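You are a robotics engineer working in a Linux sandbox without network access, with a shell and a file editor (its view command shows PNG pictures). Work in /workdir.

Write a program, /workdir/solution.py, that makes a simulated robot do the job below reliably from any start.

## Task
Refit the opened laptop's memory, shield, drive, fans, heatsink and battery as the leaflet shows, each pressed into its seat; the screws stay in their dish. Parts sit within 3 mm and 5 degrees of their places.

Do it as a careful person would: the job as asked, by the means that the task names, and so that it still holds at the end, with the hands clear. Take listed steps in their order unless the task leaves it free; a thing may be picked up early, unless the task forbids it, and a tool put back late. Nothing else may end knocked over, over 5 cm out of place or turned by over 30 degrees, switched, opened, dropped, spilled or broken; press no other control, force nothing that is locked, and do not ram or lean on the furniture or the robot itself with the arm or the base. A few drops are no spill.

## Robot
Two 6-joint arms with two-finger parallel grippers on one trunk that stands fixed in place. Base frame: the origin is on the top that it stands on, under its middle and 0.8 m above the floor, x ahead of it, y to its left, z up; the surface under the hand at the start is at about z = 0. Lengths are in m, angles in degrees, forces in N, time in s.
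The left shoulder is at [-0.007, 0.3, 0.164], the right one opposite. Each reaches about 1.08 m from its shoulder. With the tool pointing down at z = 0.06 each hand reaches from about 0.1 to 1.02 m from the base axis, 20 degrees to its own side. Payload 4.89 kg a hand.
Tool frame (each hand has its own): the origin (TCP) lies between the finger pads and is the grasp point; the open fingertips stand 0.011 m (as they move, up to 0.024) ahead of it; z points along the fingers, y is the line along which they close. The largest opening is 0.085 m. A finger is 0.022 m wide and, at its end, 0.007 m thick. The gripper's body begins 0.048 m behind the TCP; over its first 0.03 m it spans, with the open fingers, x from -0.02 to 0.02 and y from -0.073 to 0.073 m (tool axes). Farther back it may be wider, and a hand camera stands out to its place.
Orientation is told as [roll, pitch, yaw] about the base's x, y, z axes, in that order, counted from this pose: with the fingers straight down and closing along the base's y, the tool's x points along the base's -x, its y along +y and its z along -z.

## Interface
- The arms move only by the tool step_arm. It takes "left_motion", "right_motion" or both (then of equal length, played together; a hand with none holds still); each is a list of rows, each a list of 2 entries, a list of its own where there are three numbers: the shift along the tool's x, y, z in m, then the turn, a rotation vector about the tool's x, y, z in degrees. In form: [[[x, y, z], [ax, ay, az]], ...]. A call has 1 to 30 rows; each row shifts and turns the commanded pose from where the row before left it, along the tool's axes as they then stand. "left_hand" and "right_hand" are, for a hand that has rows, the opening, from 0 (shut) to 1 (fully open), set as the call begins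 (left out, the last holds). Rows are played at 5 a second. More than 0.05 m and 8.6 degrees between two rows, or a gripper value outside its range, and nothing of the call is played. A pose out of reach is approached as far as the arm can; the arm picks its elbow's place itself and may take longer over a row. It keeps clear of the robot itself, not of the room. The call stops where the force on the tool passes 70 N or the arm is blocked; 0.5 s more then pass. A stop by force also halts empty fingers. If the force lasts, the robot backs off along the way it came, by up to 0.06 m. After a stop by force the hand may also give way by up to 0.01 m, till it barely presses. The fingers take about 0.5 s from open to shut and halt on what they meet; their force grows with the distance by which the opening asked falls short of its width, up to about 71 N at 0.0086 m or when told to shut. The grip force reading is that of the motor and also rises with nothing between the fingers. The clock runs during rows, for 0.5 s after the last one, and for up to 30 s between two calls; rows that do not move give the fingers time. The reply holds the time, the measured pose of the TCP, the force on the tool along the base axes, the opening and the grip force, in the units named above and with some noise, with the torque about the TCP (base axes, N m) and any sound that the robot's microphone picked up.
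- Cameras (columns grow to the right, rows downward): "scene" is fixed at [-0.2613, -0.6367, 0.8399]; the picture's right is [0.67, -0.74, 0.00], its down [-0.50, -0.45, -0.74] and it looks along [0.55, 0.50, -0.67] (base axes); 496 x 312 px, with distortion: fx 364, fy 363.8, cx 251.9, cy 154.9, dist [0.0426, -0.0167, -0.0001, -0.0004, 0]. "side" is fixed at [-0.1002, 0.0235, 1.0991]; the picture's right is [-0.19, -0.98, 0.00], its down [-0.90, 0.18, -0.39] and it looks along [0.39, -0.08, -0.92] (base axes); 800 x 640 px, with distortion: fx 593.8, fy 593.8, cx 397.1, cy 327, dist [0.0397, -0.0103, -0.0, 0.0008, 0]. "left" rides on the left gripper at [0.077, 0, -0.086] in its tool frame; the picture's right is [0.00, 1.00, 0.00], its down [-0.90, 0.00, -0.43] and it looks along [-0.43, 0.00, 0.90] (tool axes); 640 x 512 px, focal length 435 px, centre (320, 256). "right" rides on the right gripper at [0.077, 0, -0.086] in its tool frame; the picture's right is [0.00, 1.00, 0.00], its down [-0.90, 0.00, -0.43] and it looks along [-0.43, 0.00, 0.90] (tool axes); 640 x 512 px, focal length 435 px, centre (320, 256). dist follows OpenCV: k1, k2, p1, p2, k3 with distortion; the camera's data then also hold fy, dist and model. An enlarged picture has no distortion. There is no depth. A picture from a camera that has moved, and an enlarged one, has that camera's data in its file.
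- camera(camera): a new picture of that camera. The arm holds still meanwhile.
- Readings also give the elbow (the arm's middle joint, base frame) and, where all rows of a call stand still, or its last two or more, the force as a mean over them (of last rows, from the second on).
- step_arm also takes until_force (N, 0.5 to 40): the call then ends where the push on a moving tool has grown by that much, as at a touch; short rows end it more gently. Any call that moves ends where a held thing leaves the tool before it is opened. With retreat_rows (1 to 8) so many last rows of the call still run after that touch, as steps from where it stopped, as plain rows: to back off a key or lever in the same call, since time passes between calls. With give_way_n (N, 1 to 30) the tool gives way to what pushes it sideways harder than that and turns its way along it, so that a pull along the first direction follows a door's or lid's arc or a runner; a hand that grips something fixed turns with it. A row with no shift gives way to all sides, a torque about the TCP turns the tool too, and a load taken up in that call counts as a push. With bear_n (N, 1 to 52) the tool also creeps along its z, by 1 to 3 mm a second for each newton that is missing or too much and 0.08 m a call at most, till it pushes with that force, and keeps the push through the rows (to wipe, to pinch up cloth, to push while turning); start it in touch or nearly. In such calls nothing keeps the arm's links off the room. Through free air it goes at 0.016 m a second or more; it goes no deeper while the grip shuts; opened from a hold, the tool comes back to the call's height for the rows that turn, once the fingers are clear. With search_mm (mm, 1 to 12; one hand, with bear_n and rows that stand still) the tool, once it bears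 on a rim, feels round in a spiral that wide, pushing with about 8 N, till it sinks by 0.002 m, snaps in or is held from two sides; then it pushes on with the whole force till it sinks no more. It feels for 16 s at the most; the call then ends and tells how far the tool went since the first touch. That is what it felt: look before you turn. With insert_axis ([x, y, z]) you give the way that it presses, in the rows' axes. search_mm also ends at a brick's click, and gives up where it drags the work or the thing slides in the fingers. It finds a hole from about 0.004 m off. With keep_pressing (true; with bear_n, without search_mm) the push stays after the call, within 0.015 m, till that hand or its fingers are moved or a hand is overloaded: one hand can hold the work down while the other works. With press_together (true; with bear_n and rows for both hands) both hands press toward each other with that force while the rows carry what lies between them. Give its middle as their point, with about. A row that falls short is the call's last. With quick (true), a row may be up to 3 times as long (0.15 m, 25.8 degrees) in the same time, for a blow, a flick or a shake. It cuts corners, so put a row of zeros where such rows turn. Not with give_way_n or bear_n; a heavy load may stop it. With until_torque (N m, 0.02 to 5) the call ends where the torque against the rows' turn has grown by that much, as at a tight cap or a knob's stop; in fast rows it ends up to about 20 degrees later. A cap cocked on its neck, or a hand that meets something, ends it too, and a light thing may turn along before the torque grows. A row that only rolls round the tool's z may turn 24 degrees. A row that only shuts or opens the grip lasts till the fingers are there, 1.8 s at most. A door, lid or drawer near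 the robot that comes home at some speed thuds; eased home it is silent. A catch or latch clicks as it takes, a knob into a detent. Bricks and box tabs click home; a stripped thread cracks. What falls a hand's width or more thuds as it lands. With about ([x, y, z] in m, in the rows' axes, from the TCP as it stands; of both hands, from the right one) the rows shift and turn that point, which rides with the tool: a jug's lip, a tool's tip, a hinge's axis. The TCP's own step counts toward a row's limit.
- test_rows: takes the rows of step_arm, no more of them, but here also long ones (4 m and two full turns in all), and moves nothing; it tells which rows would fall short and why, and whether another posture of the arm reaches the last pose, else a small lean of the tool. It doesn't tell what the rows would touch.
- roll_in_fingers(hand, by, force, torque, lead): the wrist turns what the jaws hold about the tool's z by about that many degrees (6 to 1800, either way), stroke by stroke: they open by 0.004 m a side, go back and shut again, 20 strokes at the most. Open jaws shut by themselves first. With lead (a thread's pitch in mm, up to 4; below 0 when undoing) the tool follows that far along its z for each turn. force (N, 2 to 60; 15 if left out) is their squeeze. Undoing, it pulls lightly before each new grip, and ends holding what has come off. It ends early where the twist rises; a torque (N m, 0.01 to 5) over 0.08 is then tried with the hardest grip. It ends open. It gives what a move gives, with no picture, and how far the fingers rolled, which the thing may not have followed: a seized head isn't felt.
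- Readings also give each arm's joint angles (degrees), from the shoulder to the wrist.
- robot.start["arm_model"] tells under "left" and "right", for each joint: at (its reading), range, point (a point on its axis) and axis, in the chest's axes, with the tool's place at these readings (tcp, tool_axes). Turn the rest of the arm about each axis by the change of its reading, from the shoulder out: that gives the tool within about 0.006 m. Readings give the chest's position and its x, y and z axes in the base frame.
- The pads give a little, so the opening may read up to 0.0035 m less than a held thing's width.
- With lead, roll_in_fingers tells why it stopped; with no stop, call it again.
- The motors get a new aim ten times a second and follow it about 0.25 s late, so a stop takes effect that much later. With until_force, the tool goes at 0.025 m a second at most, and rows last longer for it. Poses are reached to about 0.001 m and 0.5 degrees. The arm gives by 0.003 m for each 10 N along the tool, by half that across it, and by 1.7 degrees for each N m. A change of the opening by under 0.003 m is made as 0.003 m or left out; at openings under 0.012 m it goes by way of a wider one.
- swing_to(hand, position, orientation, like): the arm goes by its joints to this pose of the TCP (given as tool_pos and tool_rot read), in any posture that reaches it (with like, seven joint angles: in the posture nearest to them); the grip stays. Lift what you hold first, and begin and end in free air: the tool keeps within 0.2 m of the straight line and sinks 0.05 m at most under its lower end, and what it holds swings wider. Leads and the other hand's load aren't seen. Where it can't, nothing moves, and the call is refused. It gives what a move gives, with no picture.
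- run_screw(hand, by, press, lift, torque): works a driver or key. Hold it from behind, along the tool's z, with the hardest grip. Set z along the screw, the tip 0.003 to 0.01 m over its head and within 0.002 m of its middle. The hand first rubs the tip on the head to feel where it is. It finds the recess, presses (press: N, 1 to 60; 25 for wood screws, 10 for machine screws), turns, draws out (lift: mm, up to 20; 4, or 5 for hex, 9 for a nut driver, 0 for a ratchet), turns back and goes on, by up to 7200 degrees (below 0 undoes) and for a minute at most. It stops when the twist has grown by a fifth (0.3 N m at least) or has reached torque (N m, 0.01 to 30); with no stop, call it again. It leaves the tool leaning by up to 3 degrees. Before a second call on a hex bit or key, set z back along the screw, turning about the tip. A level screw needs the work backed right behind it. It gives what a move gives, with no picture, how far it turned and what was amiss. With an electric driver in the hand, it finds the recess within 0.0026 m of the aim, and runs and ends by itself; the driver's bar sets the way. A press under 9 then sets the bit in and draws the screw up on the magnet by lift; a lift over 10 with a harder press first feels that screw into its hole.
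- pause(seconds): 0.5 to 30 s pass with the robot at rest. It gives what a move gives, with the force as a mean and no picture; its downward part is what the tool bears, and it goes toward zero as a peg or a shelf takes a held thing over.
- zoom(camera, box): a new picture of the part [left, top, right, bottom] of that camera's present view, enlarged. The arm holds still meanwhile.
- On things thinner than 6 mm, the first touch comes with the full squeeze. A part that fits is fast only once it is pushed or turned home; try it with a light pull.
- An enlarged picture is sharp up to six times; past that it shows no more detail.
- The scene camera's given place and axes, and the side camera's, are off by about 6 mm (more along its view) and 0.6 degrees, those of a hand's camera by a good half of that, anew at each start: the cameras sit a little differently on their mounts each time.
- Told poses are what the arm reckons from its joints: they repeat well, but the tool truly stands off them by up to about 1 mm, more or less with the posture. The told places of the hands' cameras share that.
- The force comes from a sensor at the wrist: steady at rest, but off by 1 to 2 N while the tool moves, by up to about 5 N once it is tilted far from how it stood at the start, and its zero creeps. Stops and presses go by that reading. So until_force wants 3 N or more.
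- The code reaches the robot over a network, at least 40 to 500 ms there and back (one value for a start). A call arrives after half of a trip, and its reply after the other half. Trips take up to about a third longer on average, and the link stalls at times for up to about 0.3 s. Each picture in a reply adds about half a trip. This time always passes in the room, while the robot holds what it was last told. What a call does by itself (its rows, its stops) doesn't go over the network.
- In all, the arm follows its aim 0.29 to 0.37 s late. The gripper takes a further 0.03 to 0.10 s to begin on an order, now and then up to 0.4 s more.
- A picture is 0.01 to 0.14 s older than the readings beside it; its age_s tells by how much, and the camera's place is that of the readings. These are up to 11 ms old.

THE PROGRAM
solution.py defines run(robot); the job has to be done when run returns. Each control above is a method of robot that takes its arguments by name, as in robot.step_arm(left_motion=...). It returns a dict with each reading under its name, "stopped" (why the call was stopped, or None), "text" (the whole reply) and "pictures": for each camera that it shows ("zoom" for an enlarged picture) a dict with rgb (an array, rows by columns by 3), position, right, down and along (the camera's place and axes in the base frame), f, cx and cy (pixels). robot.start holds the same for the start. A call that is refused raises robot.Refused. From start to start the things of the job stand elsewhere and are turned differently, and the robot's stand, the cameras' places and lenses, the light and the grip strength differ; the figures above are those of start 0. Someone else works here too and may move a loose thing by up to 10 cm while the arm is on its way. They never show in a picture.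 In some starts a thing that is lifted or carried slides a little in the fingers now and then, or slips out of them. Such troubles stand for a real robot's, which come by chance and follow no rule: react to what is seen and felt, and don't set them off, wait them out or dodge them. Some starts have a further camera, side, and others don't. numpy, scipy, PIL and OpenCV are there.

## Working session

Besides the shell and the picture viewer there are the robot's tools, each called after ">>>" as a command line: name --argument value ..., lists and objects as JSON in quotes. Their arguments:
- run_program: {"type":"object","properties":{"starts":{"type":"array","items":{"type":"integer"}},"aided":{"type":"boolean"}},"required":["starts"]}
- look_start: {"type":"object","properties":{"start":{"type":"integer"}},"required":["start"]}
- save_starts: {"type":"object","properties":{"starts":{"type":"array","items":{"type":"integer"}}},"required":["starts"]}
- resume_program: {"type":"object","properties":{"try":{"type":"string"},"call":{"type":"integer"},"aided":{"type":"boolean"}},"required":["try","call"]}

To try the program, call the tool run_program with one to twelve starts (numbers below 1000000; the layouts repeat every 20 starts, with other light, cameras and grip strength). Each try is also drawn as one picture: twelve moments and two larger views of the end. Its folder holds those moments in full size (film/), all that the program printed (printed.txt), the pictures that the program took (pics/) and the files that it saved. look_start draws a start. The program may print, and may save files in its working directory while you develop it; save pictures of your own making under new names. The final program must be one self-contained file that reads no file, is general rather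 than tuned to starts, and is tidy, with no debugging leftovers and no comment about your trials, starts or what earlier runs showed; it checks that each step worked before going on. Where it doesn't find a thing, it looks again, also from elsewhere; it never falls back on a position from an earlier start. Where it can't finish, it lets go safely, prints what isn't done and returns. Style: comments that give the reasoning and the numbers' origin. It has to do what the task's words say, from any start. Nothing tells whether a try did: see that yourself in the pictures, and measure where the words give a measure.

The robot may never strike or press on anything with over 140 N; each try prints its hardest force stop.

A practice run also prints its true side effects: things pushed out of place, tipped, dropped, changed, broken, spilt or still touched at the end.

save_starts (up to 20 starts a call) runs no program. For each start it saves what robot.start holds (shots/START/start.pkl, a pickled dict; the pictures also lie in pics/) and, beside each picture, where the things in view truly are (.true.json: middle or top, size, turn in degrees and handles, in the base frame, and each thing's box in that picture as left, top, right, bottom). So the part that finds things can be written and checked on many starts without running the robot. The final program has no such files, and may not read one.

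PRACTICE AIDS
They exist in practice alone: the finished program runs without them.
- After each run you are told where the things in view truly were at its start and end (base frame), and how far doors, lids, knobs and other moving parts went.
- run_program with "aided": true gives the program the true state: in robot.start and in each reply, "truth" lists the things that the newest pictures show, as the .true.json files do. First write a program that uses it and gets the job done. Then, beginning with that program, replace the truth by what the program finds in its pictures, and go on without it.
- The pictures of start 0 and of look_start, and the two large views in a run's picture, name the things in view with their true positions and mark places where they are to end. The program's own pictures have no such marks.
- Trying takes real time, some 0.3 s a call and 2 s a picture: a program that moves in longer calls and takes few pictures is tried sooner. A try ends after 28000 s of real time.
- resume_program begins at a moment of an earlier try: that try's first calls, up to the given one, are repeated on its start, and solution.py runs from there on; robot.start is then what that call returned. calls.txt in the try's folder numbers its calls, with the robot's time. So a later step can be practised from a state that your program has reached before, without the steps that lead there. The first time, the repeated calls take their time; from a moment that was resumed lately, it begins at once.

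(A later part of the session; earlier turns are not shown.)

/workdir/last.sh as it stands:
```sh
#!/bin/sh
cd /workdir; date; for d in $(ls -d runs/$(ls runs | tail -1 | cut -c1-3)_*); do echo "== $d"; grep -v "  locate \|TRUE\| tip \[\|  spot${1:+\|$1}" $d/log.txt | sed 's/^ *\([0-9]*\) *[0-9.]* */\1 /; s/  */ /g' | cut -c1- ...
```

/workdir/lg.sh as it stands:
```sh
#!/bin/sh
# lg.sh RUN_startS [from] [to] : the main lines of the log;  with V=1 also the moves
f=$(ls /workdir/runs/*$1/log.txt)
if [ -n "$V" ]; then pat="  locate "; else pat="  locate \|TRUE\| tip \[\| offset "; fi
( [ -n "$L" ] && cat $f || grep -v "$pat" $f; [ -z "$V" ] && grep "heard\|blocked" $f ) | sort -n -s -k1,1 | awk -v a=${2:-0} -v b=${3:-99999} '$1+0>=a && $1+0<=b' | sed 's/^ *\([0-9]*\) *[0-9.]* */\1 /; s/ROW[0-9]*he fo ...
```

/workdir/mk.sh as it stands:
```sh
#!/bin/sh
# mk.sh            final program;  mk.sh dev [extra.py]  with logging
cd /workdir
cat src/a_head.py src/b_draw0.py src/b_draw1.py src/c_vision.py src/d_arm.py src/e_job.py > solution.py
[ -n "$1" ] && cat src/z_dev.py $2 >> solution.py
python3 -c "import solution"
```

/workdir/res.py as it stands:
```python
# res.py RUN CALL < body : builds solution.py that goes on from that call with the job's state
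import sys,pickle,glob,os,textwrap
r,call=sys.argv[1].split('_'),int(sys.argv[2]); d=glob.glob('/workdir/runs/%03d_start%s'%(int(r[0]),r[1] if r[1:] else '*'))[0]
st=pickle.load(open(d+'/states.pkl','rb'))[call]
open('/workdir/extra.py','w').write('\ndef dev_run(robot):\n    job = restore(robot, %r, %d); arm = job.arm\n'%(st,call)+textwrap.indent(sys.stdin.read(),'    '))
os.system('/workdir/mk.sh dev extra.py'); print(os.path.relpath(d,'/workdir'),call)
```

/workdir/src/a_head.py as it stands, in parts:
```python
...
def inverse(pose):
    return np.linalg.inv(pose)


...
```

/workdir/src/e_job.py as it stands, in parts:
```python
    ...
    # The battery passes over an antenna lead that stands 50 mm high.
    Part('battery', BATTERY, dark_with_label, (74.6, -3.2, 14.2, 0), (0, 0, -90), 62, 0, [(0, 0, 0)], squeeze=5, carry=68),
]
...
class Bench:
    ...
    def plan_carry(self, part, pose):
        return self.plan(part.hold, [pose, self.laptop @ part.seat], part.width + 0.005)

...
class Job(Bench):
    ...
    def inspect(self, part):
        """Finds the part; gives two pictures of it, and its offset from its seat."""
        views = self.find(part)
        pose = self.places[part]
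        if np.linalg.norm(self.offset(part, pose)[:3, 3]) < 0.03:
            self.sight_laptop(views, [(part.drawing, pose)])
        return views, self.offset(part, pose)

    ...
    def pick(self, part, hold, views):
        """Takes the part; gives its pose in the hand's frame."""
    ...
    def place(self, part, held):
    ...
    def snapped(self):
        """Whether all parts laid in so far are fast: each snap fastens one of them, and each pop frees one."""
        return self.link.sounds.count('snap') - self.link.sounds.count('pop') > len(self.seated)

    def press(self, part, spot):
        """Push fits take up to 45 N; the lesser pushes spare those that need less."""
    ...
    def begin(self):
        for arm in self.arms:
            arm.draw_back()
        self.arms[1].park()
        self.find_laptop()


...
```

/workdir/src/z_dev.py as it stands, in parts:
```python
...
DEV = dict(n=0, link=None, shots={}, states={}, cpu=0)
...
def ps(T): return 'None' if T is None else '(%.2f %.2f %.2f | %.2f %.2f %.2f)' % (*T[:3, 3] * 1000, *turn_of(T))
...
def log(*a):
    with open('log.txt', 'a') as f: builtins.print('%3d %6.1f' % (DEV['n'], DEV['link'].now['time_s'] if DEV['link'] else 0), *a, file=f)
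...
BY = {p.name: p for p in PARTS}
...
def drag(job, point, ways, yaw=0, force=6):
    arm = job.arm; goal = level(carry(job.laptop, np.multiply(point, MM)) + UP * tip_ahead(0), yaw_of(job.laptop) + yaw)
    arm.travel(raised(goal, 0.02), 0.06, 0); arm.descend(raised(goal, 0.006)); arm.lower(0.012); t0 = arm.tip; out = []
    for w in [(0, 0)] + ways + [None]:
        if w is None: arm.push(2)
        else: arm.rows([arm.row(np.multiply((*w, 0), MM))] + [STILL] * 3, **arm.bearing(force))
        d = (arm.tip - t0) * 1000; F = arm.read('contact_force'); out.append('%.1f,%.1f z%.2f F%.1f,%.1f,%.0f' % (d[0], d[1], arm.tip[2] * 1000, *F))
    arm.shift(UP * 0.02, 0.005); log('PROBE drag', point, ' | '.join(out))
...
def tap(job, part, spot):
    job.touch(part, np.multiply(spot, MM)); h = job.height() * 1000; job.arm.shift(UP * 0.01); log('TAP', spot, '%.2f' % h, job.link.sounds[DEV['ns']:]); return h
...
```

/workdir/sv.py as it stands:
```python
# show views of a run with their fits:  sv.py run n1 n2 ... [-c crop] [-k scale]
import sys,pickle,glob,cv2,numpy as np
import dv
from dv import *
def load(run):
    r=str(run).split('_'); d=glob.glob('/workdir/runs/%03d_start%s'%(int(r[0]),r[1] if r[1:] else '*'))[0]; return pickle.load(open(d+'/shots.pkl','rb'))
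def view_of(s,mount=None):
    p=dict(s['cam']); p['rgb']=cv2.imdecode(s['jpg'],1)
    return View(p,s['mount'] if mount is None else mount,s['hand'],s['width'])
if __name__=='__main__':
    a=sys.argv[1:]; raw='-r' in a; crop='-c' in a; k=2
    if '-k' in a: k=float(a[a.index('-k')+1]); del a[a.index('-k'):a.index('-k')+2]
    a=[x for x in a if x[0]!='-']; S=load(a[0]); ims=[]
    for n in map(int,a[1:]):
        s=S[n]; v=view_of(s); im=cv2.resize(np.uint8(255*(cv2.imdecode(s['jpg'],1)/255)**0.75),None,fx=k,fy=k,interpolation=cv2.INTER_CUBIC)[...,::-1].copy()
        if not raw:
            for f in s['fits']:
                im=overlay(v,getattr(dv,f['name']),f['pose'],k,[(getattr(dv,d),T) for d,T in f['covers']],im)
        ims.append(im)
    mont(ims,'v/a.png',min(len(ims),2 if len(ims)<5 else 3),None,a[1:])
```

View /workdir/start0/pics/000_side.png

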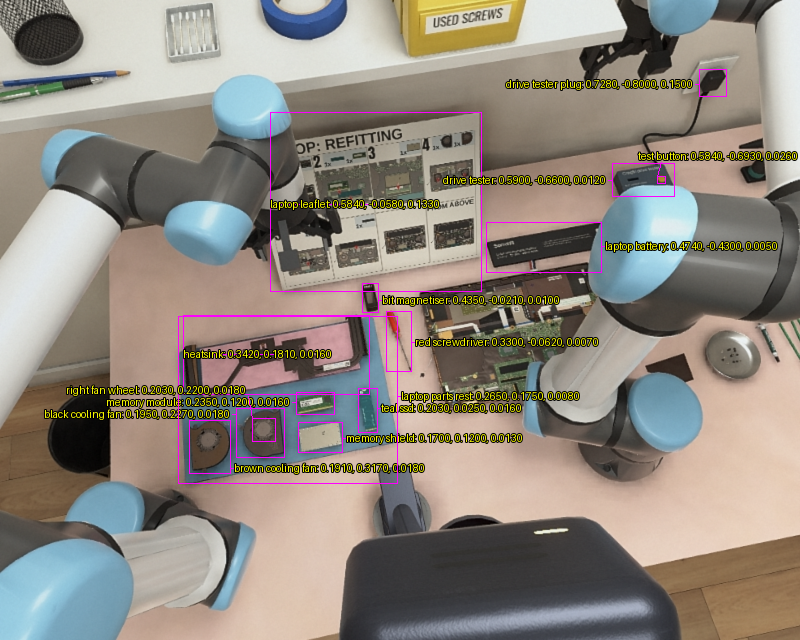

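```bash
cd /workdir && python3 res.py 53_12 425 <<'EOF'
H = BY['heatsink']
for f in BY['brown fan'], BY['black fan']:
    job.inspect(f)
    if not job.snapped(): job.press(f, f.presses[0])
job.inspect(H)
log('snapped', job.snapped())
job.seated[H] = inverse(job.laptop) @ job.places[H]
B = BY['battery']
views, off = job.inspect(B)
arm, hold = job.plan_carry(B, job.places[B]); log('PLAN', arm.name, ps(hold))
job.place(B, job.pick(B, hold, views))
views, off = job.inspect(B)
for y in (-120, 0, 120):
    for x in (-22, 22):
        tap(job, B, (x, y, 0))
job.inspect(B)
EOF
```

```text
runs/053_start12 425
```

>>> resume_program --try "runs/053_start12" --call 425 --aided true

```text
start 12: the program ran to its end; ended at 1027 s after 134 calls; force stops 0; side effects: none; picture: runs/055_start12/film.png
truly, at the start (base frame, m): memory module middle [0.281, 0.48, 0.016], turned -89.0 degrees; memory shield middle [0.216, 0.479, 0.013], turned -89.0 degrees; teal ssd middle [0.251, 0.385, 0.016], turned 1.0 degrees; brown cooling fan middle [0.233, 0.677, 0.018], turned -89.0 degrees; black cooling fan middle [0.239, 0.586, 0.018], turned -89.0 degrees; heatsink middle [0.387, 0.543, 0.016], turned -89.0 degrees; laptop battery middle [0.524, -0.08, 0.005], turned -90.0 degrees; keyboard connector latch middle [0.365, 0.036, 0.012], turned to -0.0 degrees (shut 0.0, open 90.0); touchpad connector latch middle [0.364, 0.074, 0.012], turned to -0.0 degrees (shut 0.0, open 90.0); keyboard ribbon cable middle [0.388, 0.036, 0.009], turned to -0.0 degrees (shut 0.0, open 50.0); touchpad ribbon cable middle [0.388, 0.073, 0.009], turned to -0.0 degrees (shut 0.0, open 50.0); backlight ribbon cable middle [0.376, 0.011, 0.01], turned to -0.0 degrees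 (shut 0.0, open 50.0); sensor ribbon cable middle [0.377, 0.0, 0.01], turned to -0.0 degrees (shut 0.0, open 50.0); opened laptop middle [0.348, 0.05, 0.012], turned -90.0 degrees; usb board connector latch middle [0.364, -0.029, 0.012], turned to -0.0 degrees (shut 0.0, open 90.0); laptop lid middle [0.349, 0.05, 0.003], turned to -0.0 degrees (shut 0.0, open 135.0)
truly, at the end (base frame, m): memory module middle [0.278, 0.081, 0.012], turned -89.0 degrees; memory shield middle [0.276, 0.081, 0.012], turned -90.0 degrees; teal ssd middle [0.24, 0.047, 0.012], turned -90.0 degrees; brown cooling fan middle [0.323, 0.168, 0.011], turned -89.0 degrees; black cooling fan middle [0.326, -0.057, 0.011], turned -90.0 degrees; heatsink middle [0.314, 0.05, 0.012], turned -90.0 degrees; laptop battery middle [0.414, 0.049, 0.012], turned -89.0 degrees; keyboard ribbon cable middle [0.39, 0.037, 0.009], turned to 0.0 degrees (shut 0.0, open 50.0); touchpad ribbon cable middle [0.389, 0.074, 0.009], turned to -0.0 degrees (shut 0.0, open 50.0); keyboard connector latch middle [0.366, 0.037, 0.012], turned to -0.0 degrees (shut 0.0, open 90.0); backlight ribbon cable middle [0.378, 0.011, 0.01], turned to -0.0 degrees (shut 0.0, open 50.0); touchpad connector latch middle [0.366, 0.074, 0.012], turned to -0.0 degrees (shut 0.0, open 90.0); backlight connector latch middle [0.367, 0.011, 0.012], turned to -0.0 degrees (shut 0.0, open 90.0); sensor ribbon cable middle [0.379, 0.001, 0.01], turned to -0.0 degrees (shut 0.0, open 50.0); laptop lid middle [0.351, 0.051, 0.003], turned to -0.0 degrees (shut 0.0, open 135.0); usb board ribbon cable middle [0.383, -0.03, 0.009], turned to 0.0 degrees (shut 0.0, open 50.0)
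truly, parts that move: keyboard connector latch turns from 0 (shut) to 90 (open) degrees: -0 at the start, -0 to -0 on the way, -0 at the end; touchpad connector latch turns from 0 (shut) to 90 (open) degrees: -0 at the start, -0 to -0 on the way, -0 at the end; keyboard ribbon cable turns from 0 (shut) to 50 (open) degrees: -0 at the start, -0 to -0 on the way, 0 at the end; touchpad ribbon cable turns from 0 (shut) to 50 (open) degrees: -0 at the start, -0 to -0 on the way, -0 at the end; backlight ribbon cable turns from 0 (shut) to 50 (open) degrees: -0 at the start, -0 to -0 on the way, -0 at the end; sensor ribbon cable turns from 0 (shut) to 50 (open) degrees: -0 at the start, -0 to -0 on the way, -0 at the end; usb board connector latch turns from 0 (shut) to 90 (open) degrees: -0 at the start, -0 to -0 on the way, -0 at the end; laptop lid turns from 0 (shut) to 135 (open) degrees: -0 at the start, -0 to -0 on the way, -0 at the end
real 293 s; 0 troubles; sssssps 6 seated
```

```bash
cd /workdir && ./last.sh
```

```text
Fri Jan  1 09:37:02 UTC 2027
== runs/055_start12
429 INSPECT brown fan left (-0.03 -0.24 -0.18 | 0.20 0.44 -0.18)
444 PRESSED brown fan [-28. 0. 0.] left 0.7 t:13.73 10:13.81 25:13.73 50:13.59 25:13.69 10:13.73 2:14.00 
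449 INSPECT black fan left (-0.18 -0.06 -0.06 | -1.23 -0.46 -0.19)
463 PRESSED black fan [-28. 0. 0.] left 0.6 t:13.81 10:13.71 25:13.55 50:13.61 25:13.63 10:13.67 2:13.73 
468 INSPECT heatsink left (0.14 0.15 -0.18 | 0.29 -0.04 -0.03)
468 snapped False
482 INSPECT battery left (113.54 -127.67 -8.90 | -0.03 3.05 -0.10)
482 PLAN left (0.00 0.00 13.99 | 0.00 0.00 -90.00)
482 >> pick battery
491 >> place battery
494 offset battery (0.97 -0.93 53.99 | 0.81 -0.27 -0.58) held (-0.16 1.10 -14.48 | 0.20 0.51 89.74)
499 offset battery (0.60 0.14 10.98 | -0.15 -0.23 -0.39) held (-0.31 1.42 -13.76 | 0.37 0.42 89.74)
501 offset battery (-0.79 -0.19 4.35 | -0.60 -0.15 -0.31) held (-0.21 1.00 -14.70 | 0.04 0.05 89.91)
506 offset battery (0.60 0.05 3.20 | 0.20 0.37 -0.06) held (-0.53 2.60 -14.45 | 0.11 0.45 89.89)
515 INSPECT battery left (1.91 0.84 0.58 | 0.15 -0.51 0.13)
521 TAP (-22, -120, 0) 15.39 []
527 TAP (22, -120, 0) 14.23 []
533 TAP (-22, 0, 0) 15.21 []
539 TAP (22, 0, 0) 14.51 []
546 TAP (-22, 120, 0) 14.53 []
554 TAP (22, 120, 0) 14.21 []
559 INSPECT battery left (1.84 0.69 0.67 | 0.25 -0.44 0.28)
```

```bash
cd /workdir && grep -h "heard" runs/*/log.txt | grep -o "heard[^']*" | sort | uniq -c; python3 res.py 55_12 559 <<'EOF'
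B = BY['battery']
job.link.sounds.append('snap'); DEV['ns'] = len(job.link.sounds)
job.press(B, (0, 0, 0))
job.inspect(B)
for y in (-120, 0, 120):
    for x in (-22, 22):
        tap(job, B, (x, y, 0))
EOF
```

```text
     19 heard: pop
     28 heard: snap
      1 heard: snap, pop
runs/055_start12 559
```

>>> resume_program --try "runs/055_start12" --call 559 --aided true

```text
start 12: the program ran to its end; ended at 1034 s after 4 calls; force stops 0; side effects: none; picture: runs/056_start12/film.png
truly, at the start (base frame, m): memory module middle [0.281, 0.48, 0.016], turned -89.0 degrees; memory shield middle [0.216, 0.479, 0.013], turned -89.0 degrees; teal ssd middle [0.251, 0.385, 0.016], turned 1.0 degrees; brown cooling fan middle [0.233, 0.677, 0.018], turned -89.0 degrees; black cooling fan middle [0.239, 0.586, 0.018], turned -89.0 degrees; heatsink middle [0.387, 0.543, 0.016], turned -89.0 degrees; laptop battery middle [0.524, -0.08, 0.005], turned -90.0 degrees; keyboard connector latch middle [0.365, 0.036, 0.012], turned to -0.0 degrees (shut 0.0, open 90.0); touchpad connector latch middle [0.364, 0.074, 0.012], turned to -0.0 degrees (shut 0.0, open 90.0); keyboard ribbon cable middle [0.388, 0.036, 0.009], turned to -0.0 degrees (shut 0.0, open 50.0); touchpad ribbon cable middle [0.388, 0.073, 0.009], turned to -0.0 degrees (shut 0.0, open 50.0); backlight ribbon cable middle [0.376, 0.011, 0.01], turned to -0.0 degrees (shut 0.0, open 50.0); sensor ribbon cable middle [0.377, 0.0, 0.01], turned to -0.0 degrees (shut 0.0, open 50.0); opened laptop middle [0.348, 0.05, 0.012], turned -90.0 degrees; usb board connector latch middle [0.364, -0.029, 0.012], turned to -0.0 degrees (shut 0.0, open 90.0); laptop lid middle [0.349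, 0.05, 0.003], turned to -0.0 degrees (shut 0.0, open 135.0)
truly, at the end (base frame, m): memory shield middle [0.275, 0.081, 0.012], turned -90.0 degrees; teal ssd middle [0.239, 0.046, 0.012], turned -90.0 degrees; brown cooling fan middle [0.322, 0.167, 0.011], turned -89.0 degrees; black cooling fan middle [0.324, -0.058, 0.011], turned -90.0 degrees; heatsink middle [0.312, 0.05, 0.012], turned -90.0 degrees; laptop battery middle [0.529, -0.08, 0.004], turned -90.0 degrees; keyboard ribbon cable middle [0.388, 0.036, 0.009], turned to -0.0 degrees (shut 0.0, open 50.0); touchpad ribbon cable middle [0.388, 0.074, 0.009], turned to -0.0 degrees (shut 0.0, open 50.0); keyboard connector latch middle [0.365, 0.036, 0.012], turned to -0.0 degrees (shut 0.0, open 90.0); backlight ribbon cable middle [0.376, 0.011, 0.01], turned to -0.0 degrees (shut 0.0, open 50.0); touchpad connector latch middle [0.364, 0.074, 0.012], turned to -0.0 degrees (shut 0.0, open 90.0); sensor ribbon cable middle [0.377, 0.0, 0.01], turned to -0.0 degrees (shut 0.0, open 50.0); backlight connector latch middle [0.365, 0.011, 0.012], turned to -0.0 degrees (shut 0.0, open 90.0); laptop lid middle [0.349, 0.05, 0.003], turned to -0.0 degrees (shut 0.0, open 135.0); usb board ribbon cable middle [0.381, -0.03, 0.009], turned to 0.0 degrees (shut 0.0, open 50.0); opened laptop middle [0.348, 0.05, 0.012], turned -90.0 degrees
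truly, parts that move: keyboard connector latch turns from 0 (shut) to 90 (open) degrees: -0 at the start, -0 to -0 on the way, -0 at the end; touchpad connector latch turns from 0 (shut) to 90 (open) degrees: -0 at the start, -0 to -0 on the way, -0 at the end; keyboard ribbon cable turns from 0 (shut) to 50 (open) degrees: -0 at the start, -0 to -0 on the way, -0 at the end; touchpad ribbon cable turns from 0 (shut) to 50 (open) degrees: -0 at the start, -0 to -0 on the way, -0 at the end; backlight ribbon cable turns from 0 (shut) to 50 (open) degrees: -0 at the start, -0 to -0 on the way, -0 at the end; sensor ribbon cable turns from 0 (shut) to 50 (open) degrees: -0 at the start, -0 to -0 on the way, -0 at the end; usb board connector latch turns from 0 (shut) to 90 (open) degrees: -0 at the start, -0 to -0 on the way, -0 at the end; laptop lid turns from 0 (shut) to 135 (open) degrees: -0 at the start, -0 to -0 on the way, -0 at the end
<run_path>.Trouble: the battery is not under the fingers

real 8 s; 0 troubles; ssssspss 6 seated
```

```bash
cd /workdir && ./last.sh; ls v | head -50
```

```text
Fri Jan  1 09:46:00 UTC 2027
== runs/056_start12
563 Traceback (most recent call last):
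 File "solution.py", line 1092, in new
 r = old(*a, **k); after(r, *a, **k); return r
 File "solution.py", line 1024, in press
 self.touch(part, spot)
 ~~~~~~~~~~^^^^^^^^^^^^
 File "solution.py", line 1092, in new
 r = old(*a, **k); after(r, *a, **k); return r
 File "solution.py", line 1007, in touch
 raise Trouble(f'the {part.name} is not under the fingers')
 <run_path>.Trouble: the battery is not under the fingers
 
a.png
b.png
c.png
```

```bash
cd /workdir && V=1 L=1 ./lg.sh 055_start12 482 516 | grep -v TRUE; python3 sv.py 55_12 506 512 515 -k 1.3 2>&1 | tail -1
```

```text
482 locate BATTERY [480, 482] (538.72 -80.01 5.77 | -0.00 2.91 -0.15) 0.86 moved (-0.74 0.53 0.89 | 0.36 -0.37 0.28)
482 INSPECT battery left (113.54 -127.67 -8.90 | -0.03 3.05 -0.10)
482 PLAN left (0.00 0.00 13.99 | 0.00 0.00 -90.00)
482 >> pick battery
485 locate BATTERY [480, 482, 485] (538.39 -80.20 6.54 | 0.11 3.56 -0.09) 0.72 moved (-0.37 -0.19 0.76 | 0.11 0.65 0.07)
487 left dn tip [538.87 -80.6 4.67] [-3.4, 0.0, -89.9] F [-0.5, 0.0, 1.4] w 0.0712 0.1 
488 left {'left_hand': 0.671} tip [538.55 -80.6 2.07] [-3.3, 0.0, -89.9] F [-1.6, -0.3, 0.8] w 0.0621 37.0 
491 locate BATTERY [491] (540.33 -80.04 66.75 | -0.17 3.80 0.16) 0.71 moved (1.53 0.07 -1.00 | -0.29 0.14 0.23)
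491 >> place battery
494 locate BATTERY [494] (426.16 46.96 68.44 | 0.86 -0.40 -0.66) 0.45 moved (-0.02 -0.30 0.33 | 0.63 -0.20 -0.31)
494 locate LAPTOP [494] (350.75 51.25 0.07 | 0.05 -0.14 -0.08) 0.72 moved (0.03 0.20 -0.02 | 0.02 -0.00 -0.02)
494 offset battery (0.97 -0.93 53.99 | 0.81 -0.27 -0.58) held (-0.16 1.10 -14.48 | 0.20 0.51 89.74)
496 left dn tip [424.33 48.31 20.54] [0.4, -0.6, -89.9] F [-0.9, -0.2, -2.2] w 0.0621 35.9 
499 locate BATTERY [499] (425.71 48.37 25.44 | -0.10 -0.37 -0.15) 0.63 moved (0.31 0.16 0.71 | 0.04 -0.16 0.00)
499 locate LAPTOP [499] (350.57 51.13 0.08 | 0.05 -0.14 0.24) 0.58 moved (-0.19 -0.11 0.01 | 0.00 -0.00 0.32)
499 offset battery (0.60 0.14 10.98 | -0.15 -0.23 -0.39) held (-0.31 1.42 -13.76 | 0.37 0.42 89.74)
500 left dn tip [424.1 48.01 15.24] [0.3, -0.6, -89.9] F [-1.1, -0.9, -2.2] w 0.0621 36.5 ['touch']
501 locate BATTERY [501] (425.07 48.26 18.80 | -0.54 -0.30 0.02) 0.61 moved (-0.42 -0.11 -0.94 | -0.44 -0.03 0.17)
501 locate LAPTOP [501] (351.30 51.25 0.07 | 0.05 -0.15 0.33) 0.56 moved (0.73 0.11 -0.02 | 0.00 -0.01 0.08)
501 offset battery (-0.79 -0.19 4.35 | -0.60 -0.15 -0.31) held (-0.21 1.00 -14.70 | 0.04 0.05 89.91)
502 left dn tip [424.03 48.01 14.74] [0.1, -0.6, -89.9] F [-0.8, -0.9, -1.2] w 0.0621 36.2 
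506 locate BATTERY [506] (427.50 48.92 17.65 | 0.25 0.22 0.39) 0.54 moved (1.60 0.31 0.25 | 0.30 0.21 -0.03)
506 locate LAPTOP [506] (352.32 51.50 0.06 | 0.05 -0.15 0.45) 0.58 moved (1.03 0.25 -0.01 | 0.00 -0.01 0.12)
506 offset battery (0.60 0.05 3.20 | 0.20 0.37 -0.06) held (-0.53 2.60 -14.45 | 0.11 0.45 89.89)
507 left dn tip [427.21 49. 11.44] [1.3, 0.0, -89.6] F [-0.8, 0.3, -2.0] w 0.0621 36.8 ['touch']
509 left {'left_hand': 0.766} tip [427.3 48.9 13.59] [1.3, 0.0, -89.6] F [-1.3, 0.4, 0.9] w 0.0653 0.0 
515 locate BATTERY [513, 515] (428.83 49.82 14.97 | 0.23 -0.63 0.30) 0.62 moved (-1.02 0.37 -1.73 | -0.12 0.45 0.01)
515 locate LAPTOP [513, 515] (352.35 51.98 0.04 | 0.08 -0.12 0.17) 0.87 moved (0.03 0.47 -0.02 | 0.03 0.03 -0.28)
515 INSPECT battery left (1.91 0.84 0.58 | 0.15 -0.51 0.13)
KeyError: 512
```

```bash
cd /workdir && python3 sv.py 55_12 501 506 513 515 -k 1.4 2>&1 | tail -1
```

```text
(no output)
```

View /workdir/v/a.png

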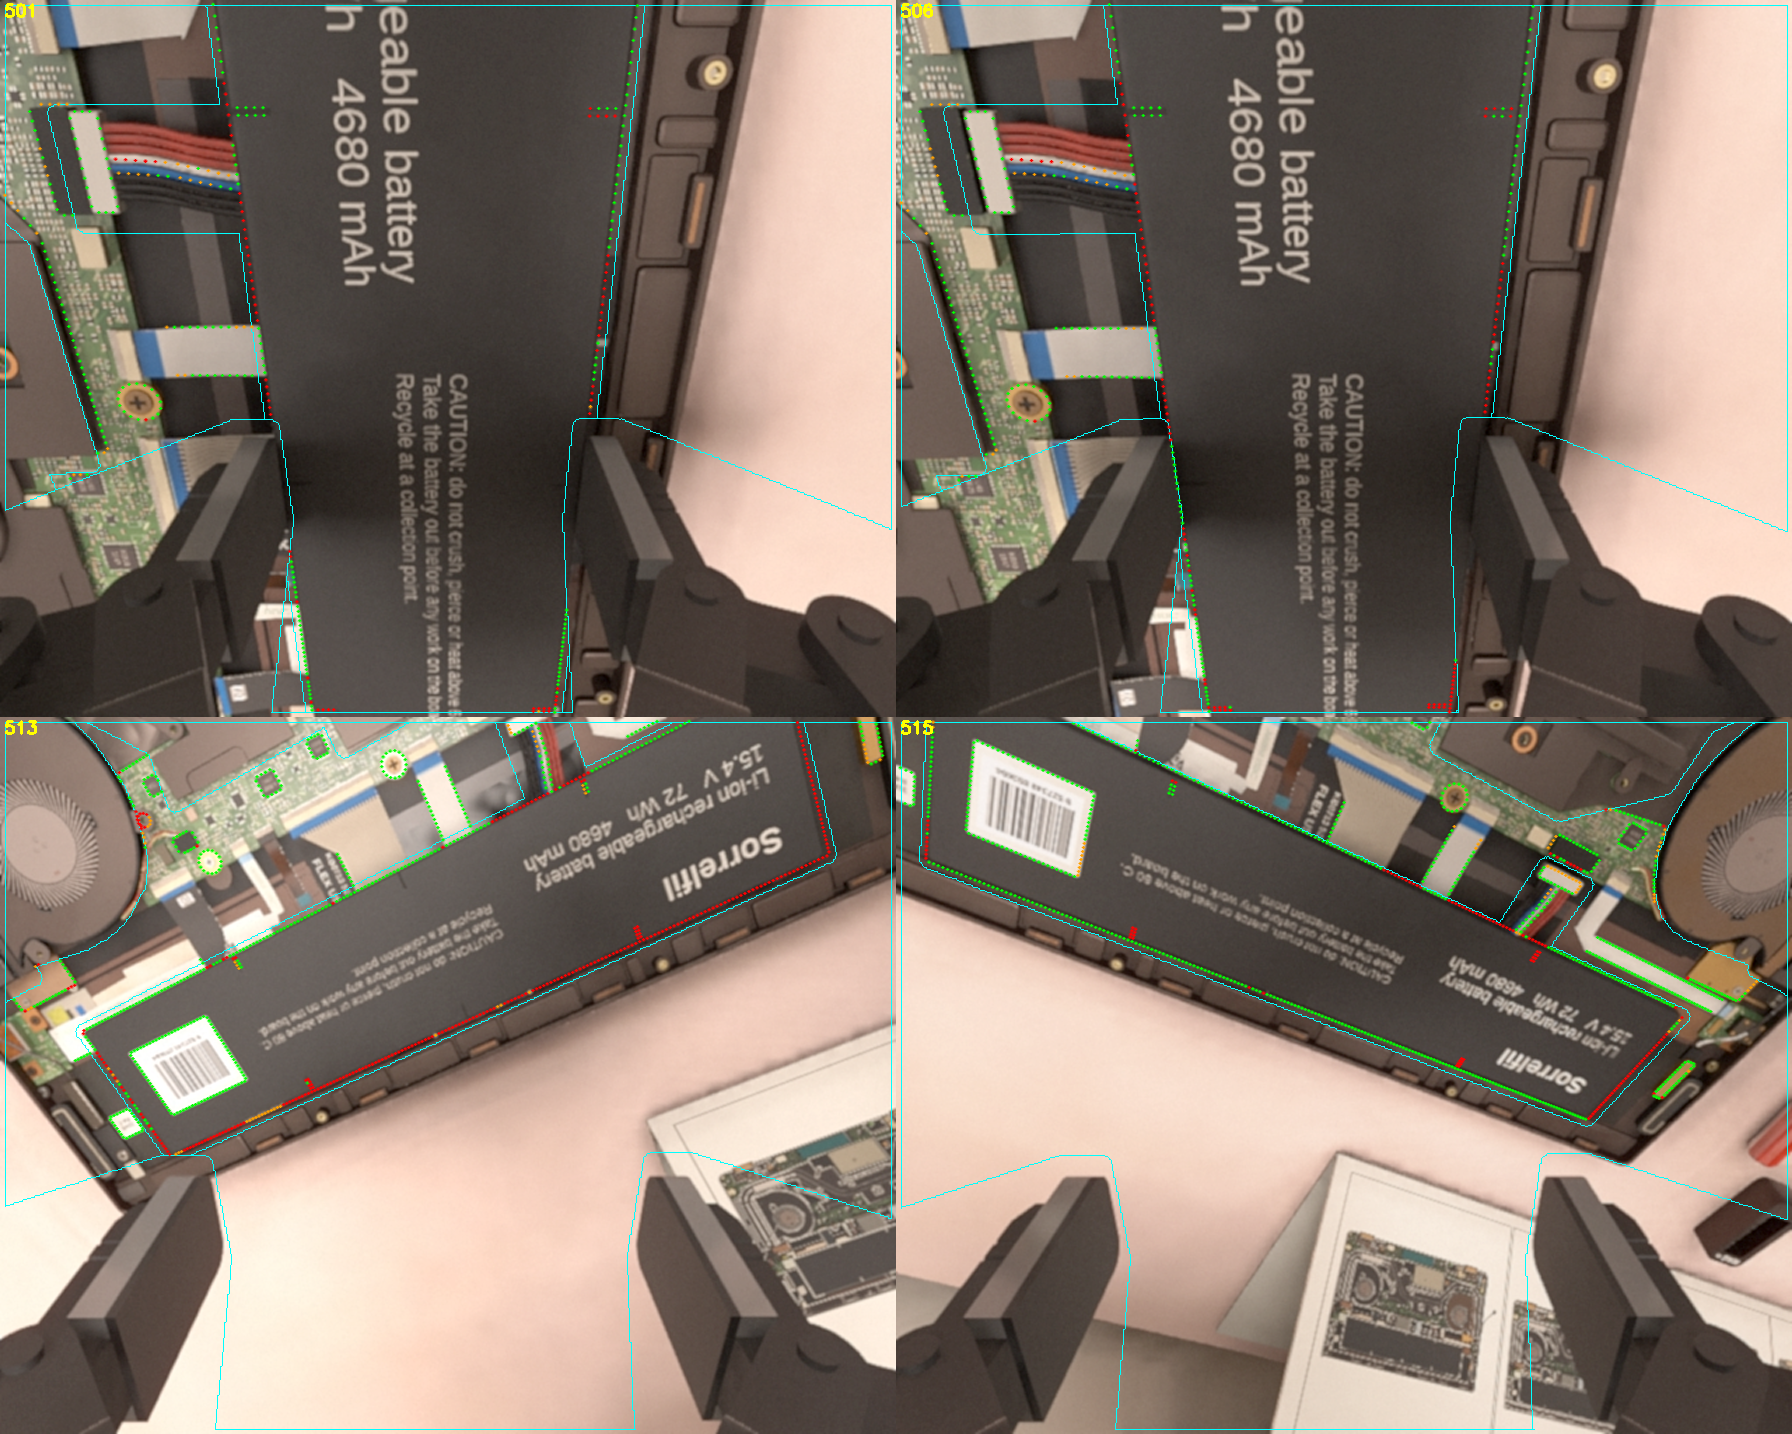

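```bash
cd /workdir && sed -i "s/(0, 0, -90), 62, 0, /(0, 0, -90), 62, 6.5, /" src/e_job.py && cat > exp.py <<'EOF'

def dev_run(robot):
    job = Job(robot); job.begin(); B = BY['battery']
    views, off = job.inspect(B)
    arm, hold = job.plan_carry(B, job.places[B]); log('PLAN', arm.name, ps(hold))
    job.place(B, job.pick(B, hold, views))
    for i in range(4):
        views, off = job.inspect(B)
        if job.snapped(): break
        for p in ((-22, -120), (22, 120)): tap(job, B, (*p, 0))
        job.press(B, (0, 0, 0))
        if job.snapped(): continue
        job.inspect(B)
        drag(job, (74.6, -3, 14.5), [(-1, 0)] * 2, force=12, yaw=-90)
    for p in ((-22, -120), (22, 120)): tap(job, B, (*p, 0))
EOF
./mk.sh dev exp.py
```

```text
(no output)
```

>>> run_program --starts '[0,6,2]' --aided true

```text
start 0: the program ran to its end; ended at 86 s after 37 calls; force stops 0; side effects: battery is still touched; picture: runs/057_start0/film.png
truly, at the start (base frame, m): memory module middle [0.235, 0.12, 0.016], turned -90.0 degrees; memory shield middle [0.17, 0.12, 0.013], turned -90.0 degrees; teal ssd middle [0.203, 0.025, 0.016], turned 0.0 degrees; brown cooling fan middle [0.191, 0.317, 0.018], turned -90.0 degrees; black cooling fan middle [0.195, 0.227, 0.018], turned -90.0 degrees; heatsink middle [0.342, 0.181, 0.016], turned -90.0 degrees; laptop battery middle [0.474, -0.43, 0.005], turned -90.0 degrees; bit magnetiser middle [0.435, -0.021, 0.01], turned -90.0 degrees; laptop leaflet middle [0.584, -0.058, 0.133], turned -90.0 degrees; laptop parts rest middle [0.265, 0.175, 0.008], turned -90.0 degrees; red screwdriver middle [0.33, -0.062, 0.007], turned 98.0 degrees; drive tester middle [0.59, -0.66, 0.012], turned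 -90.0 degrees; test button middle [0.584, -0.693, 0.026], slid to -0.0 (shut 0.0, open 0.002); red antenna lead middle [0.362, -0.503, 0.045], turned to 150.0 degrees (shut 0.0, open 150.0); drive tester plug middle [0.728, -0.8, 0.15], turned -90.0 degrees; right fan wheel middle [0.203, 0.22, 0.018], turned to -0.0 degrees (shut 0.0, open 360.0)
truly, at the end (base frame, m): memory module middle [0.235, 0.12, 0.016], turned -90.0 degrees; memory shield middle [0.17, 0.12, 0.013], turned -90.0 degrees; teal ssd middle [0.203, 0.025, 0.016], turned 0.0 degrees; brown cooling fan middle [0.191, 0.317, 0.018], turned -90.0 degrees; black cooling fan middle [0.195, 0.227, 0.018], turned -90.0 degrees; heatsink middle [0.342, 0.181, 0.016], turned -90.0 degrees; laptop battery middle [0.381, -0.259, 0.052], turned 96.0 degrees; keyboard ribbon cable middle [0.372, -0.313, 0.009], turned to -0.0 degrees (shut 0.0, open 50.0); keyboard connector latch middle [0.349, -0.309, 0.012], turned to -0.0 degrees (shut 0.0, open 90.0); touchpad ribbon cable middle [0.378, -0.276, 0.009], turned to -0.0 degrees (shut 0.0, open 50.0); backlight ribbon cable middle [0.356, -0.336, 0.01], turned to -0.0 degrees (shut 0.0, open 50.0); laptop lid middle [0.336, -0.293, 0.003], turned to -0.0 degrees (shut 0.0, open 135.0); sensor ribbon cable middle [0.355, -0.347, 0.01], turned to -0.0 degrees (shut 0.0, open 50.0); opened laptop middle [0.335, -0.293, 0.012], turned -100.0 degrees; usb board ribbon cable middle [0.353, -0.377, 0.009], turned to -0.0 degrees (shut 0.0, open 50.0); audio board ribbon cable middle [0.375, -0.216, 0.01], turned to -0.0 degrees (shut 0.0, open 50.0)
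truly, parts that move: test button slides from 0 (shut) to 2 (open) mm: -0 at the start, -0 to -0 on the way, -0 at the end; red antenna lead turns from 0 (shut) to 150 (open) degrees: 150 at the start, 150 to 150 on the way, 150 at the end; right fan wheel turns from 0 (shut) to 360 (open) degrees: -0 at the start, -0 to -0 on the way, -0 at the end; left fan wheel turns from 0 (shut) to 360 (open) degrees: 0 at the start, 0 to 0 on the way, 0 at the end; usb board ribbon cable turns from 0 (shut) to 50 (open) degrees: -0 at the start, -0 to -0 on the way, -0 at the end; white antenna lead turns from 0 (shut) to 150 (open) degrees: 0 at the start, 0 to 0 on the way, 0 at the end; keyboard connector latch turns from 0 (shut) to 90 (open) degrees: -0 at the start, -0 to -0 on the way, -0 at the end; keyboard ribbon cable turns from 0 (shut) to 50 (open) degrees: -0 at the start, -0 to -0 on the way, -0 at the end
<run_path>.Trouble: the laptop is not where it was

real 99 s; 0 troubles;  0 seated

start 6: the program ran to its end; ended at 52 s after 19 calls; force stops 0; side effects: none; picture: runs/057_start6/film.png
truly, at the start (base frame, m): memory module middle [0.235, 0.12, 0.016], turned -90.0 degrees; memory shield middle [0.17, 0.12, 0.013], turned -90.0 degrees; teal ssd middle [0.203, 0.025, 0.016], turned 0.0 degrees; brown cooling fan middle [0.191, 0.317, 0.018], turned -90.0 degrees; black cooling fan middle [0.195, 0.227, 0.018], turned -90.0 degrees; heatsink middle [0.342, 0.181, 0.016], turned -90.0 degrees; laptop battery middle [0.548, -0.434, 0.003], turned 95.0 degrees; red antenna lead middle [0.362, -0.503, 0.045], turned to 150.0 degrees (shut 0.0, open 150.0); keyboard ribbon cable middle [0.338, -0.314, 0.009], turned to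 -0.0 degrees (shut 0.0, open 50.0); sensor ribbon cable middle [0.327, -0.35, 0.01], turned to -0.0 degrees (shut 0.0, open 50.0); usb board ribbon cable middle [0.331, -0.38, 0.009], turned to -0.0 degrees (shut 0.0, open 50.0); backlight ribbon cable middle [0.326, -0.339, 0.01], turned to -0.0 degrees (shut 0.0, open 50.0); keyboard connector latch middle [0.314, -0.314, 0.012], turned to -0.0 degrees (shut 0.0, open 90.0); touchpad ribbon cable middle [0.338, -0.276, 0.009], turned to -0.0 degrees (shut 0.0, open 50.0); bit magnetiser middle [0.435, -0.021, 0.01], turned -90.0 degrees; laptop lid middle [0.299, -0.3, 0.003], turned to -0.0 degrees (shut 0.0, open 135.0)
truly, at the end (base frame, m): memory module middle [0.235, 0.12, 0.016], turned -90.0 degrees; memory shield middle [0.17, 0.12, 0.013], turned -90.0 degrees; teal ssd middle [0.203, 0.025, 0.016], turned 0.0 degrees; brown cooling fan middle [0.191, 0.317, 0.018], turned -90.0 degrees; black cooling fan middle [0.195, 0.227, 0.018], turned -90.0 degrees; heatsink middle [0.342, 0.181, 0.016], turned -90.0 degrees; laptop battery middle [0.548, -0.434, 0.003], turned 95.0 degrees
truly, parts that move: red antenna lead turns from 0 (shut) to 150 (open) degrees: 150 at the start, 150 to 150 on the way, 150 at the end; keyboard ribbon cable turns from 0 (shut) to 50 (open) degrees: -0 at the start, -0 to -0 on the way, -0 at the end; sensor ribbon cable turns from 0 (shut) to 50 (open) degrees: -0 at the start, -0 to -0 on the way, -0 at the end; usb board ribbon cable turns from 0 (shut) to 50 (open) degrees: -0 at the start, -0 to -0 on the way, -0 at the end; backlight ribbon cable turns from 0 (shut) to 50 (open) degrees: -0 at the start, -0 to -0 on the way, -0 at the end; keyboard connector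 latch turns from 0 (shut) to 90 (open) degrees: -0 at the start, -0 to -0 on the way, -0 at the end; touchpad ribbon cable turns from 0 (shut) to 50 (open) degrees: -0 at the start, -0 to -0 on the way, -0 at the end; laptop lid turns from 0 (shut) to 135 (open) degrees: -0 at the start, -0 to -0 on the way, -0 at the end
<run_path>.Trouble: the right hand did not arrive: out of reach

real 44 s; 0 troubles;  0 seated

start 2: the program ran to its end; ended at 152 s after 82 calls; force stops 0; side effects: none; picture: runs/057_start2/film.png
truly, at the start (base frame, m): memory module middle [0.228, 0.734, 0.016], turned -91.0 degrees; memory shield middle [0.163, 0.734, 0.013], turned -91.0 degrees; teal ssd middle [0.196, 0.639, 0.016], turned -1.0 degrees; brown cooling fan middle [0.186, 0.931, 0.018], turned -91.0 degrees; black cooling fan middle [0.189, 0.841, 0.018], turned -91.0 degrees; heatsink middle [0.336, 0.793, 0.016], turned -91.0 degrees; laptop battery middle [0.474, 0.17, 0.005], turned -90.0 degrees; red antenna lead middle [0.363, 0.097, 0.045], turned to 150.0 degrees (shut 0.0, open 150.0); laptop parts rest middle [0.259, 0.788, 0.008], turned -91.0 degrees; left fan wheel middle [0.198, 0.934, 0.018], turned to 0.0 degrees (shut 0.0, open 360.0); right fan wheel middle [0.197, 0.834, 0.018], turned to -0.0 degrees (shut 0.0, open 360.0); nylon spudger middle [0.38, -0.035, 0.003], turned 87.0 degrees; tweezers leg middle [0.313, 0.057, 0.004], turned to -0.0 degrees (shut 0.0, open 3.0); steel tweezers middle [0.323, 0.063, 0.005], turned -90.0 degrees; blue memory module middle [0.385, -0.13, 0.001], turned -95.0 degrees; black ssd middle [0.33, -0.13, 0.001], turned -82.0 degrees
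truly, at the end (base frame, m): memory module middle [0.228, 0.734, 0.016], turned -91.0 degrees; memory shield middle [0.163, 0.734, 0.013], turned -91.0 degrees; teal ssd middle [0.196, 0.639, 0.016], turned -1.0 degrees; brown cooling fan middle [0.186, 0.931, 0.018], turned -91.0 degrees; black cooling fan middle [0.189, 0.841, 0.018], turned -91.0 degrees; heatsink middle [0.336, 0.793, 0.016], turned -91.0 degrees; laptop battery middle [0.359, 0.298, 0.013], turned -90.0 degrees; audio board ribbon cable middle [0.325, 0.383, 0.01], turned to -0.0 degrees (shut 0.0, open 50.0); audio board connector latch middle [0.314, 0.382, 0.012], turned to -0.0 degrees (shut 0.0, open 90.0); touchpad ribbon cable middle [0.338, 0.324, 0.009], turned to 0.0 degrees (shut 0.0, open 50.0); touchpad connector latch middle [0.314, 0.324, 0.012], turned to -0.0 degrees (shut 0.0, open 90.0); red screwdriver middle [0.33, 0.538, 0.007], turned 98.0 degrees; keyboard ribbon cable middle [0.338, 0.286, 0.009], turned to 0.0 degrees (shut 0.0, open 50.0); white antenna lead middle [0.271, 0.496, 0.005], turned to 0.0 degrees (shut 0.0, open 150.0); keyboard connector latch middle [0.315, 0.286, 0.012], turned to -0.0 degrees (shut 0.0, open 90.0); laptop lid middle [0.299, 0.3, 0.003], turned to -0.0 degrees (shut 0.0, open 135.0)
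truly, parts that move: red antenna lead turns from 0 (shut) to 150 (open) degrees: 150 at the start, 150 to 150 on the way, 150 at the end; left fan wheel turns from 0 (shut) to 360 (open) degrees: 0 at the start, 0 to 0 on the way, 0 at the end; right fan wheel turns from 0 (shut) to 360 (open) degrees: -0 at the start, -0 to -0 on the way, -0 at the end; tweezers leg turns from 0 (shut) to 3 (open) degrees: -0 at the start, -0 to -0 on the way, -0 at the end; usb board connector latch turns from 0 (shut) to 90 (open) degrees: -0 at the start, -0 to -0 on the way, -0 at the end; spray pump head slides from 0 (shut) to 6 (open) mm: -0 at the start, -0 to -0 on the way, -0 at the end; syringe plunger slides from 0 (shut) to 30 (open) mm: 0 at the start, 0 to 0 on the way, 0 at the end; usb board ribbon cable turns from 0 (shut) to 50 (open) degrees: -0 at the start, -0 to -0 on the way, -0 at the end
real 146 s; 0 troubles; s 0 seated
```

```bash
cd /workdir && ./last.sh
```

```text
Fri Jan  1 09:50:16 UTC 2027
== runs/057_start0
14 calibrated True left (-1.57 -0.46 2.02 | 0.02 -0.00 0.00) laptop (298.72 -299.18 0.00 | 0.00 0.00 0.14)
18 INSPECT battery left (112.77 -80.75 -6.65 | 5.38 -0.09 179.87)
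18 PLAN right (0.00 0.00 13.99 | 0.00 0.00 -90.00)
18 >> pick battery
31 >> place battery
37 Traceback (most recent call last):
 File "solution.py", line 962, in place
 held = self.sight_both(part, held)
 File "solution.py", line 1092, in new
 r = old(*a, **k); after(r, *a, **k); return r
 File "solution.py", line 949, in sight_both
 self.sight_laptop([view], [(part.drawing, self.arm.pose @ held)])
 ~~~~~~~~~~~~~~~~~^^^^^^^^^^^^^^^^^^^^^^^^^^^^^^^^^^^^^^^^^^^^^^^^
 File "solution.py", line 830, in sight_laptop
 raise Trouble('the laptop is not where it was')
 <run_path>.Trouble: the laptop is not where it was
 
== runs/057_start2
17 calibrated True left (5.10 -2.66 3.61 | 0.11 -0.12 -0.03) laptop (298.83 300.86 0.01 | 0.00 0.00 0.07)
21 INSPECT battery left (113.04 -127.65 -8.23 | 0.12 2.82 -0.03)
21 PLAN left (0.00 0.00 13.99 | 0.00 0.00 -90.00)
21 >> pick battery
31 >> place battery
34 offset battery (0.24 0.00 54.19 | -0.14 -0.09 -0.15) held (0.47 -0.18 -14.91 | -0.19 -0.46 89.75)
36 offset battery (0.19 0.15 16.45 | -0.13 -0.16 -0.02) held (0.32 0.11 -15.02 | -0.12 -0.51 89.70)
39 offset battery (-0.07 -0.02 9.83 | -0.11 -0.03 0.01) held (0.32 -0.01 -14.88 | -0.13 -0.31 89.72)
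47 INSPECT battery left (-2.02 0.13 -0.27 | -0.11 1.55 -0.11)
53 TAP (-22, -120, 0) 14.79 []
59 TAP (22, 120, 0) 15.23 []
65 PRESSED battery [0 0 0] left 0.0 t:15.11 
70 INSPECT battery left (-1.65 0.13 0.46 | -0.18 0.16 -0.14)
76 TAP (-22, -120, 0) 15.11 []
82 TAP (22, 120, 0) 15.01 []
== runs/057_start6
14 calibrated True left (-1.41 0.37 -5.61 | 0.14 -0.18 -0.05) laptop (299.28 -298.38 -0.01 | 0.00 0.00 0.23)
19 Traceback (most recent call last):
 File "solution.py", line 606, in swing
 self.travel(self.around(0.3, start, height), height, OPEN)
 ~~~~~~~~~~~^^^^^^^^^^^^^^^^^^^^^^^^^^^^^^^^^^^^^^^^^^^^^^^
 File "solution.py", line 561, in travel
 self.move(goal, width, stride)
 ~~~~~~~~~^^^^^^^^^^^^^^^^^^^^^
 File "solution.py", line 554, in move
 self.follow([self.ease(leaning(step[:3], *step[3:]), width or self.width) for step in steps], width, **options)
 ~~~~~~~~~~~^^^^^^^^^^^^^^^^^^^^^^^^^^^^^^^^^^^^^^^^^^^^^^^^^^^^^^^^^^^^^^^^^^^^^^^^^^^^^^^^^^^^^^^^^^^^^^^^^^^^
 File "solution.py", line 531, in follow
 raise Trouble(f'the {self.name} hand did not arrive: {stopped or "out of reach"}')
 <run_path>.Trouble: the right hand did not arrive: out of reach
 
```

```bash
cd /workdir && V=1 L=1 ./lg.sh 057_start2 39 70 | grep -v "TRUE\|locate"; V=1 L=1 ./lg.sh 057_start0 14 37 | grep -v TRUE;  V=1 L=1 ./lg.sh 057_start6 14 37 | grep -v TRUE | head; sed -n 14,22p runs/057_start6/calls.txt | cut -c1-400; python3 sv.py 57_0 16 18 -k 1.3
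```

```text
39 offset battery (-0.07 -0.02 9.83 | -0.11 -0.03 0.01) held (0.32 -0.01 -14.88 | -0.13 -0.31 89.72)
40 left dn tip [372.77 297.66 17.44] [-0.1, 0.2, -89.8] F [-0.3, -0.3, -2.7] w 0.0621 35.7 
41 left {'left_hand': 0.766} tip [372.77 297.69 18.37] [-0.1, 0.3, -89.8] F [-0.2, -0.2, 0.3] w 0.0656 0.0 
47 INSPECT battery left (-2.02 0.13 -0.27 | -0.11 1.55 -0.11)
50 left dn tip [349.42 178.14 19.83] [0.1, 0.2, 0.3] F [-0.5, -0.3, 0.5] w 0.0 48.1 
52 left dn tip [350.12 178.04 14.83] [0.1, 0.2, -0.2] F [0.9, -0.2, 2.1] w 0.0 49.4 ['heard: snap', 'touch']
53 TAP (-22, -120, 0) 14.79 []
57 left dn tip [393.74 418.34 19.03] [0.1, -0.1, -0.3] F [-0.2, -0.1, 0.6] w 0.0 48.0 
58 left dn tip [393.9 418.14 15.23] [0.1, 0.0, -0.3] F [-0.4, -0.5, 1.2] w 0.0 48.1 ['touch']
59 TAP (22, 120, 0) 15.23 []
63 left dn tip [371.56 298.24 18.73] [0.1, 0.1, -0.3] F [-0.4, -0.1, 0.6] w 0.0 48.2 
64 left dn tip [371.66 298.24 15.13] [0.1, 0.1, -0.3] F [-0.4, -0.4, 1.0] w 0.0 48.2 ['touch']
65 PRESSED battery [0 0 0] left 0.0 t:15.11 
70 INSPECT battery left (-1.65 0.13 0.46 | -0.18 0.16 -0.14)
14 locate LAPTOP [14] (297.32 -298.57 2.06 | 0.08 -0.05 0.15) 0.95 moved (-1.28 -1.09 0.05 | 0.12 -0.01 -0.02)
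14 calibrated True left (-1.57 -0.46 2.02 | 0.02 -0.00 0.00) laptop (298.72 -299.18 0.00 | 0.00 0.00 0.14)
14 spot battery 8 (483.45 -381.63 11.01 | -6.48 0.43 -179.59)
18 locate BATTERY [16, 18] (486.30 -382.67 7.56 | -5.38 0.08 -179.83) 0.53 moved (-3.09 1.07 -3.24 | 0.22 0.71 -0.21)
18 INSPECT battery left (112.77 -80.75 -6.65 | 5.38 -0.09 179.87)
18 PLAN right (0.00 0.00 13.99 | 0.00 0.00 -90.00)
18 >> pick battery
21 locate BATTERY [16, 18, 21] (486.38 -382.51 7.06 | -4.95 0.03 -179.83) 0.53 moved (-0.11 -0.16 -0.50 | 0.04 0.28 0.01)
27 left dn tip [ 486.14 -382.73 6.1 ] [2.8, 0.1, 90.1] F [0.0, 0.2, 0.1] w 0.0713 0.1 
28 left {'left_hand': 0.671} tip [ 485.31 -382.83 3.41] [2.8, 0.1, 90.1] F [-0.2, 0.0, 1.0] w 0.0619 35.6 
31 locate BATTERY [31] (477.74 -367.13 66.83 | -4.89 -0.58 -179.84) 0.62 moved (0.68 -0.93 -0.96 | 0.19 0.04 -0.01)
31 >> place battery
37 locate BATTERY [37] (371.40 -307.68 68.20 | 0.59 0.90 0.91) 0.40 moved (-0.29 -5.88 0.10 | 0.25 0.00 -0.89)
37 locate LAPTOP [37] (298.19 -301.66 0.06 | -0.00 0.00 0.03) 0.10 moved (-0.54 -2.47 0.05 | -0.00 0.00 -0.11)
37 Traceback (most recent call last):
14 locate LAPTOP [14] (297.69 -296.20 -5.69 | 0.18 0.11 0.23) 0.93 moved (-3.25 -0.74 -0.31 | 0.06 0.28 0.01)
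14 calibrated True left (-1.41 0.37 -5.61 | 0.14 -0.18 -0.05) laptop (299.28 -298.38 -0.01 | 0.00 0.00 0.23)
14 spot battery 8 (530.86 -434.59 10.39 | -3.41 -0.53 -175.25)
19 Traceback (most recent call last):
14 31.7 s camera
15 38.9 s step_arm
16 41.0 s step_arm
17 47.8 s step_arm
18 50.4 s step_arm
19 52.1 s step_arm
```

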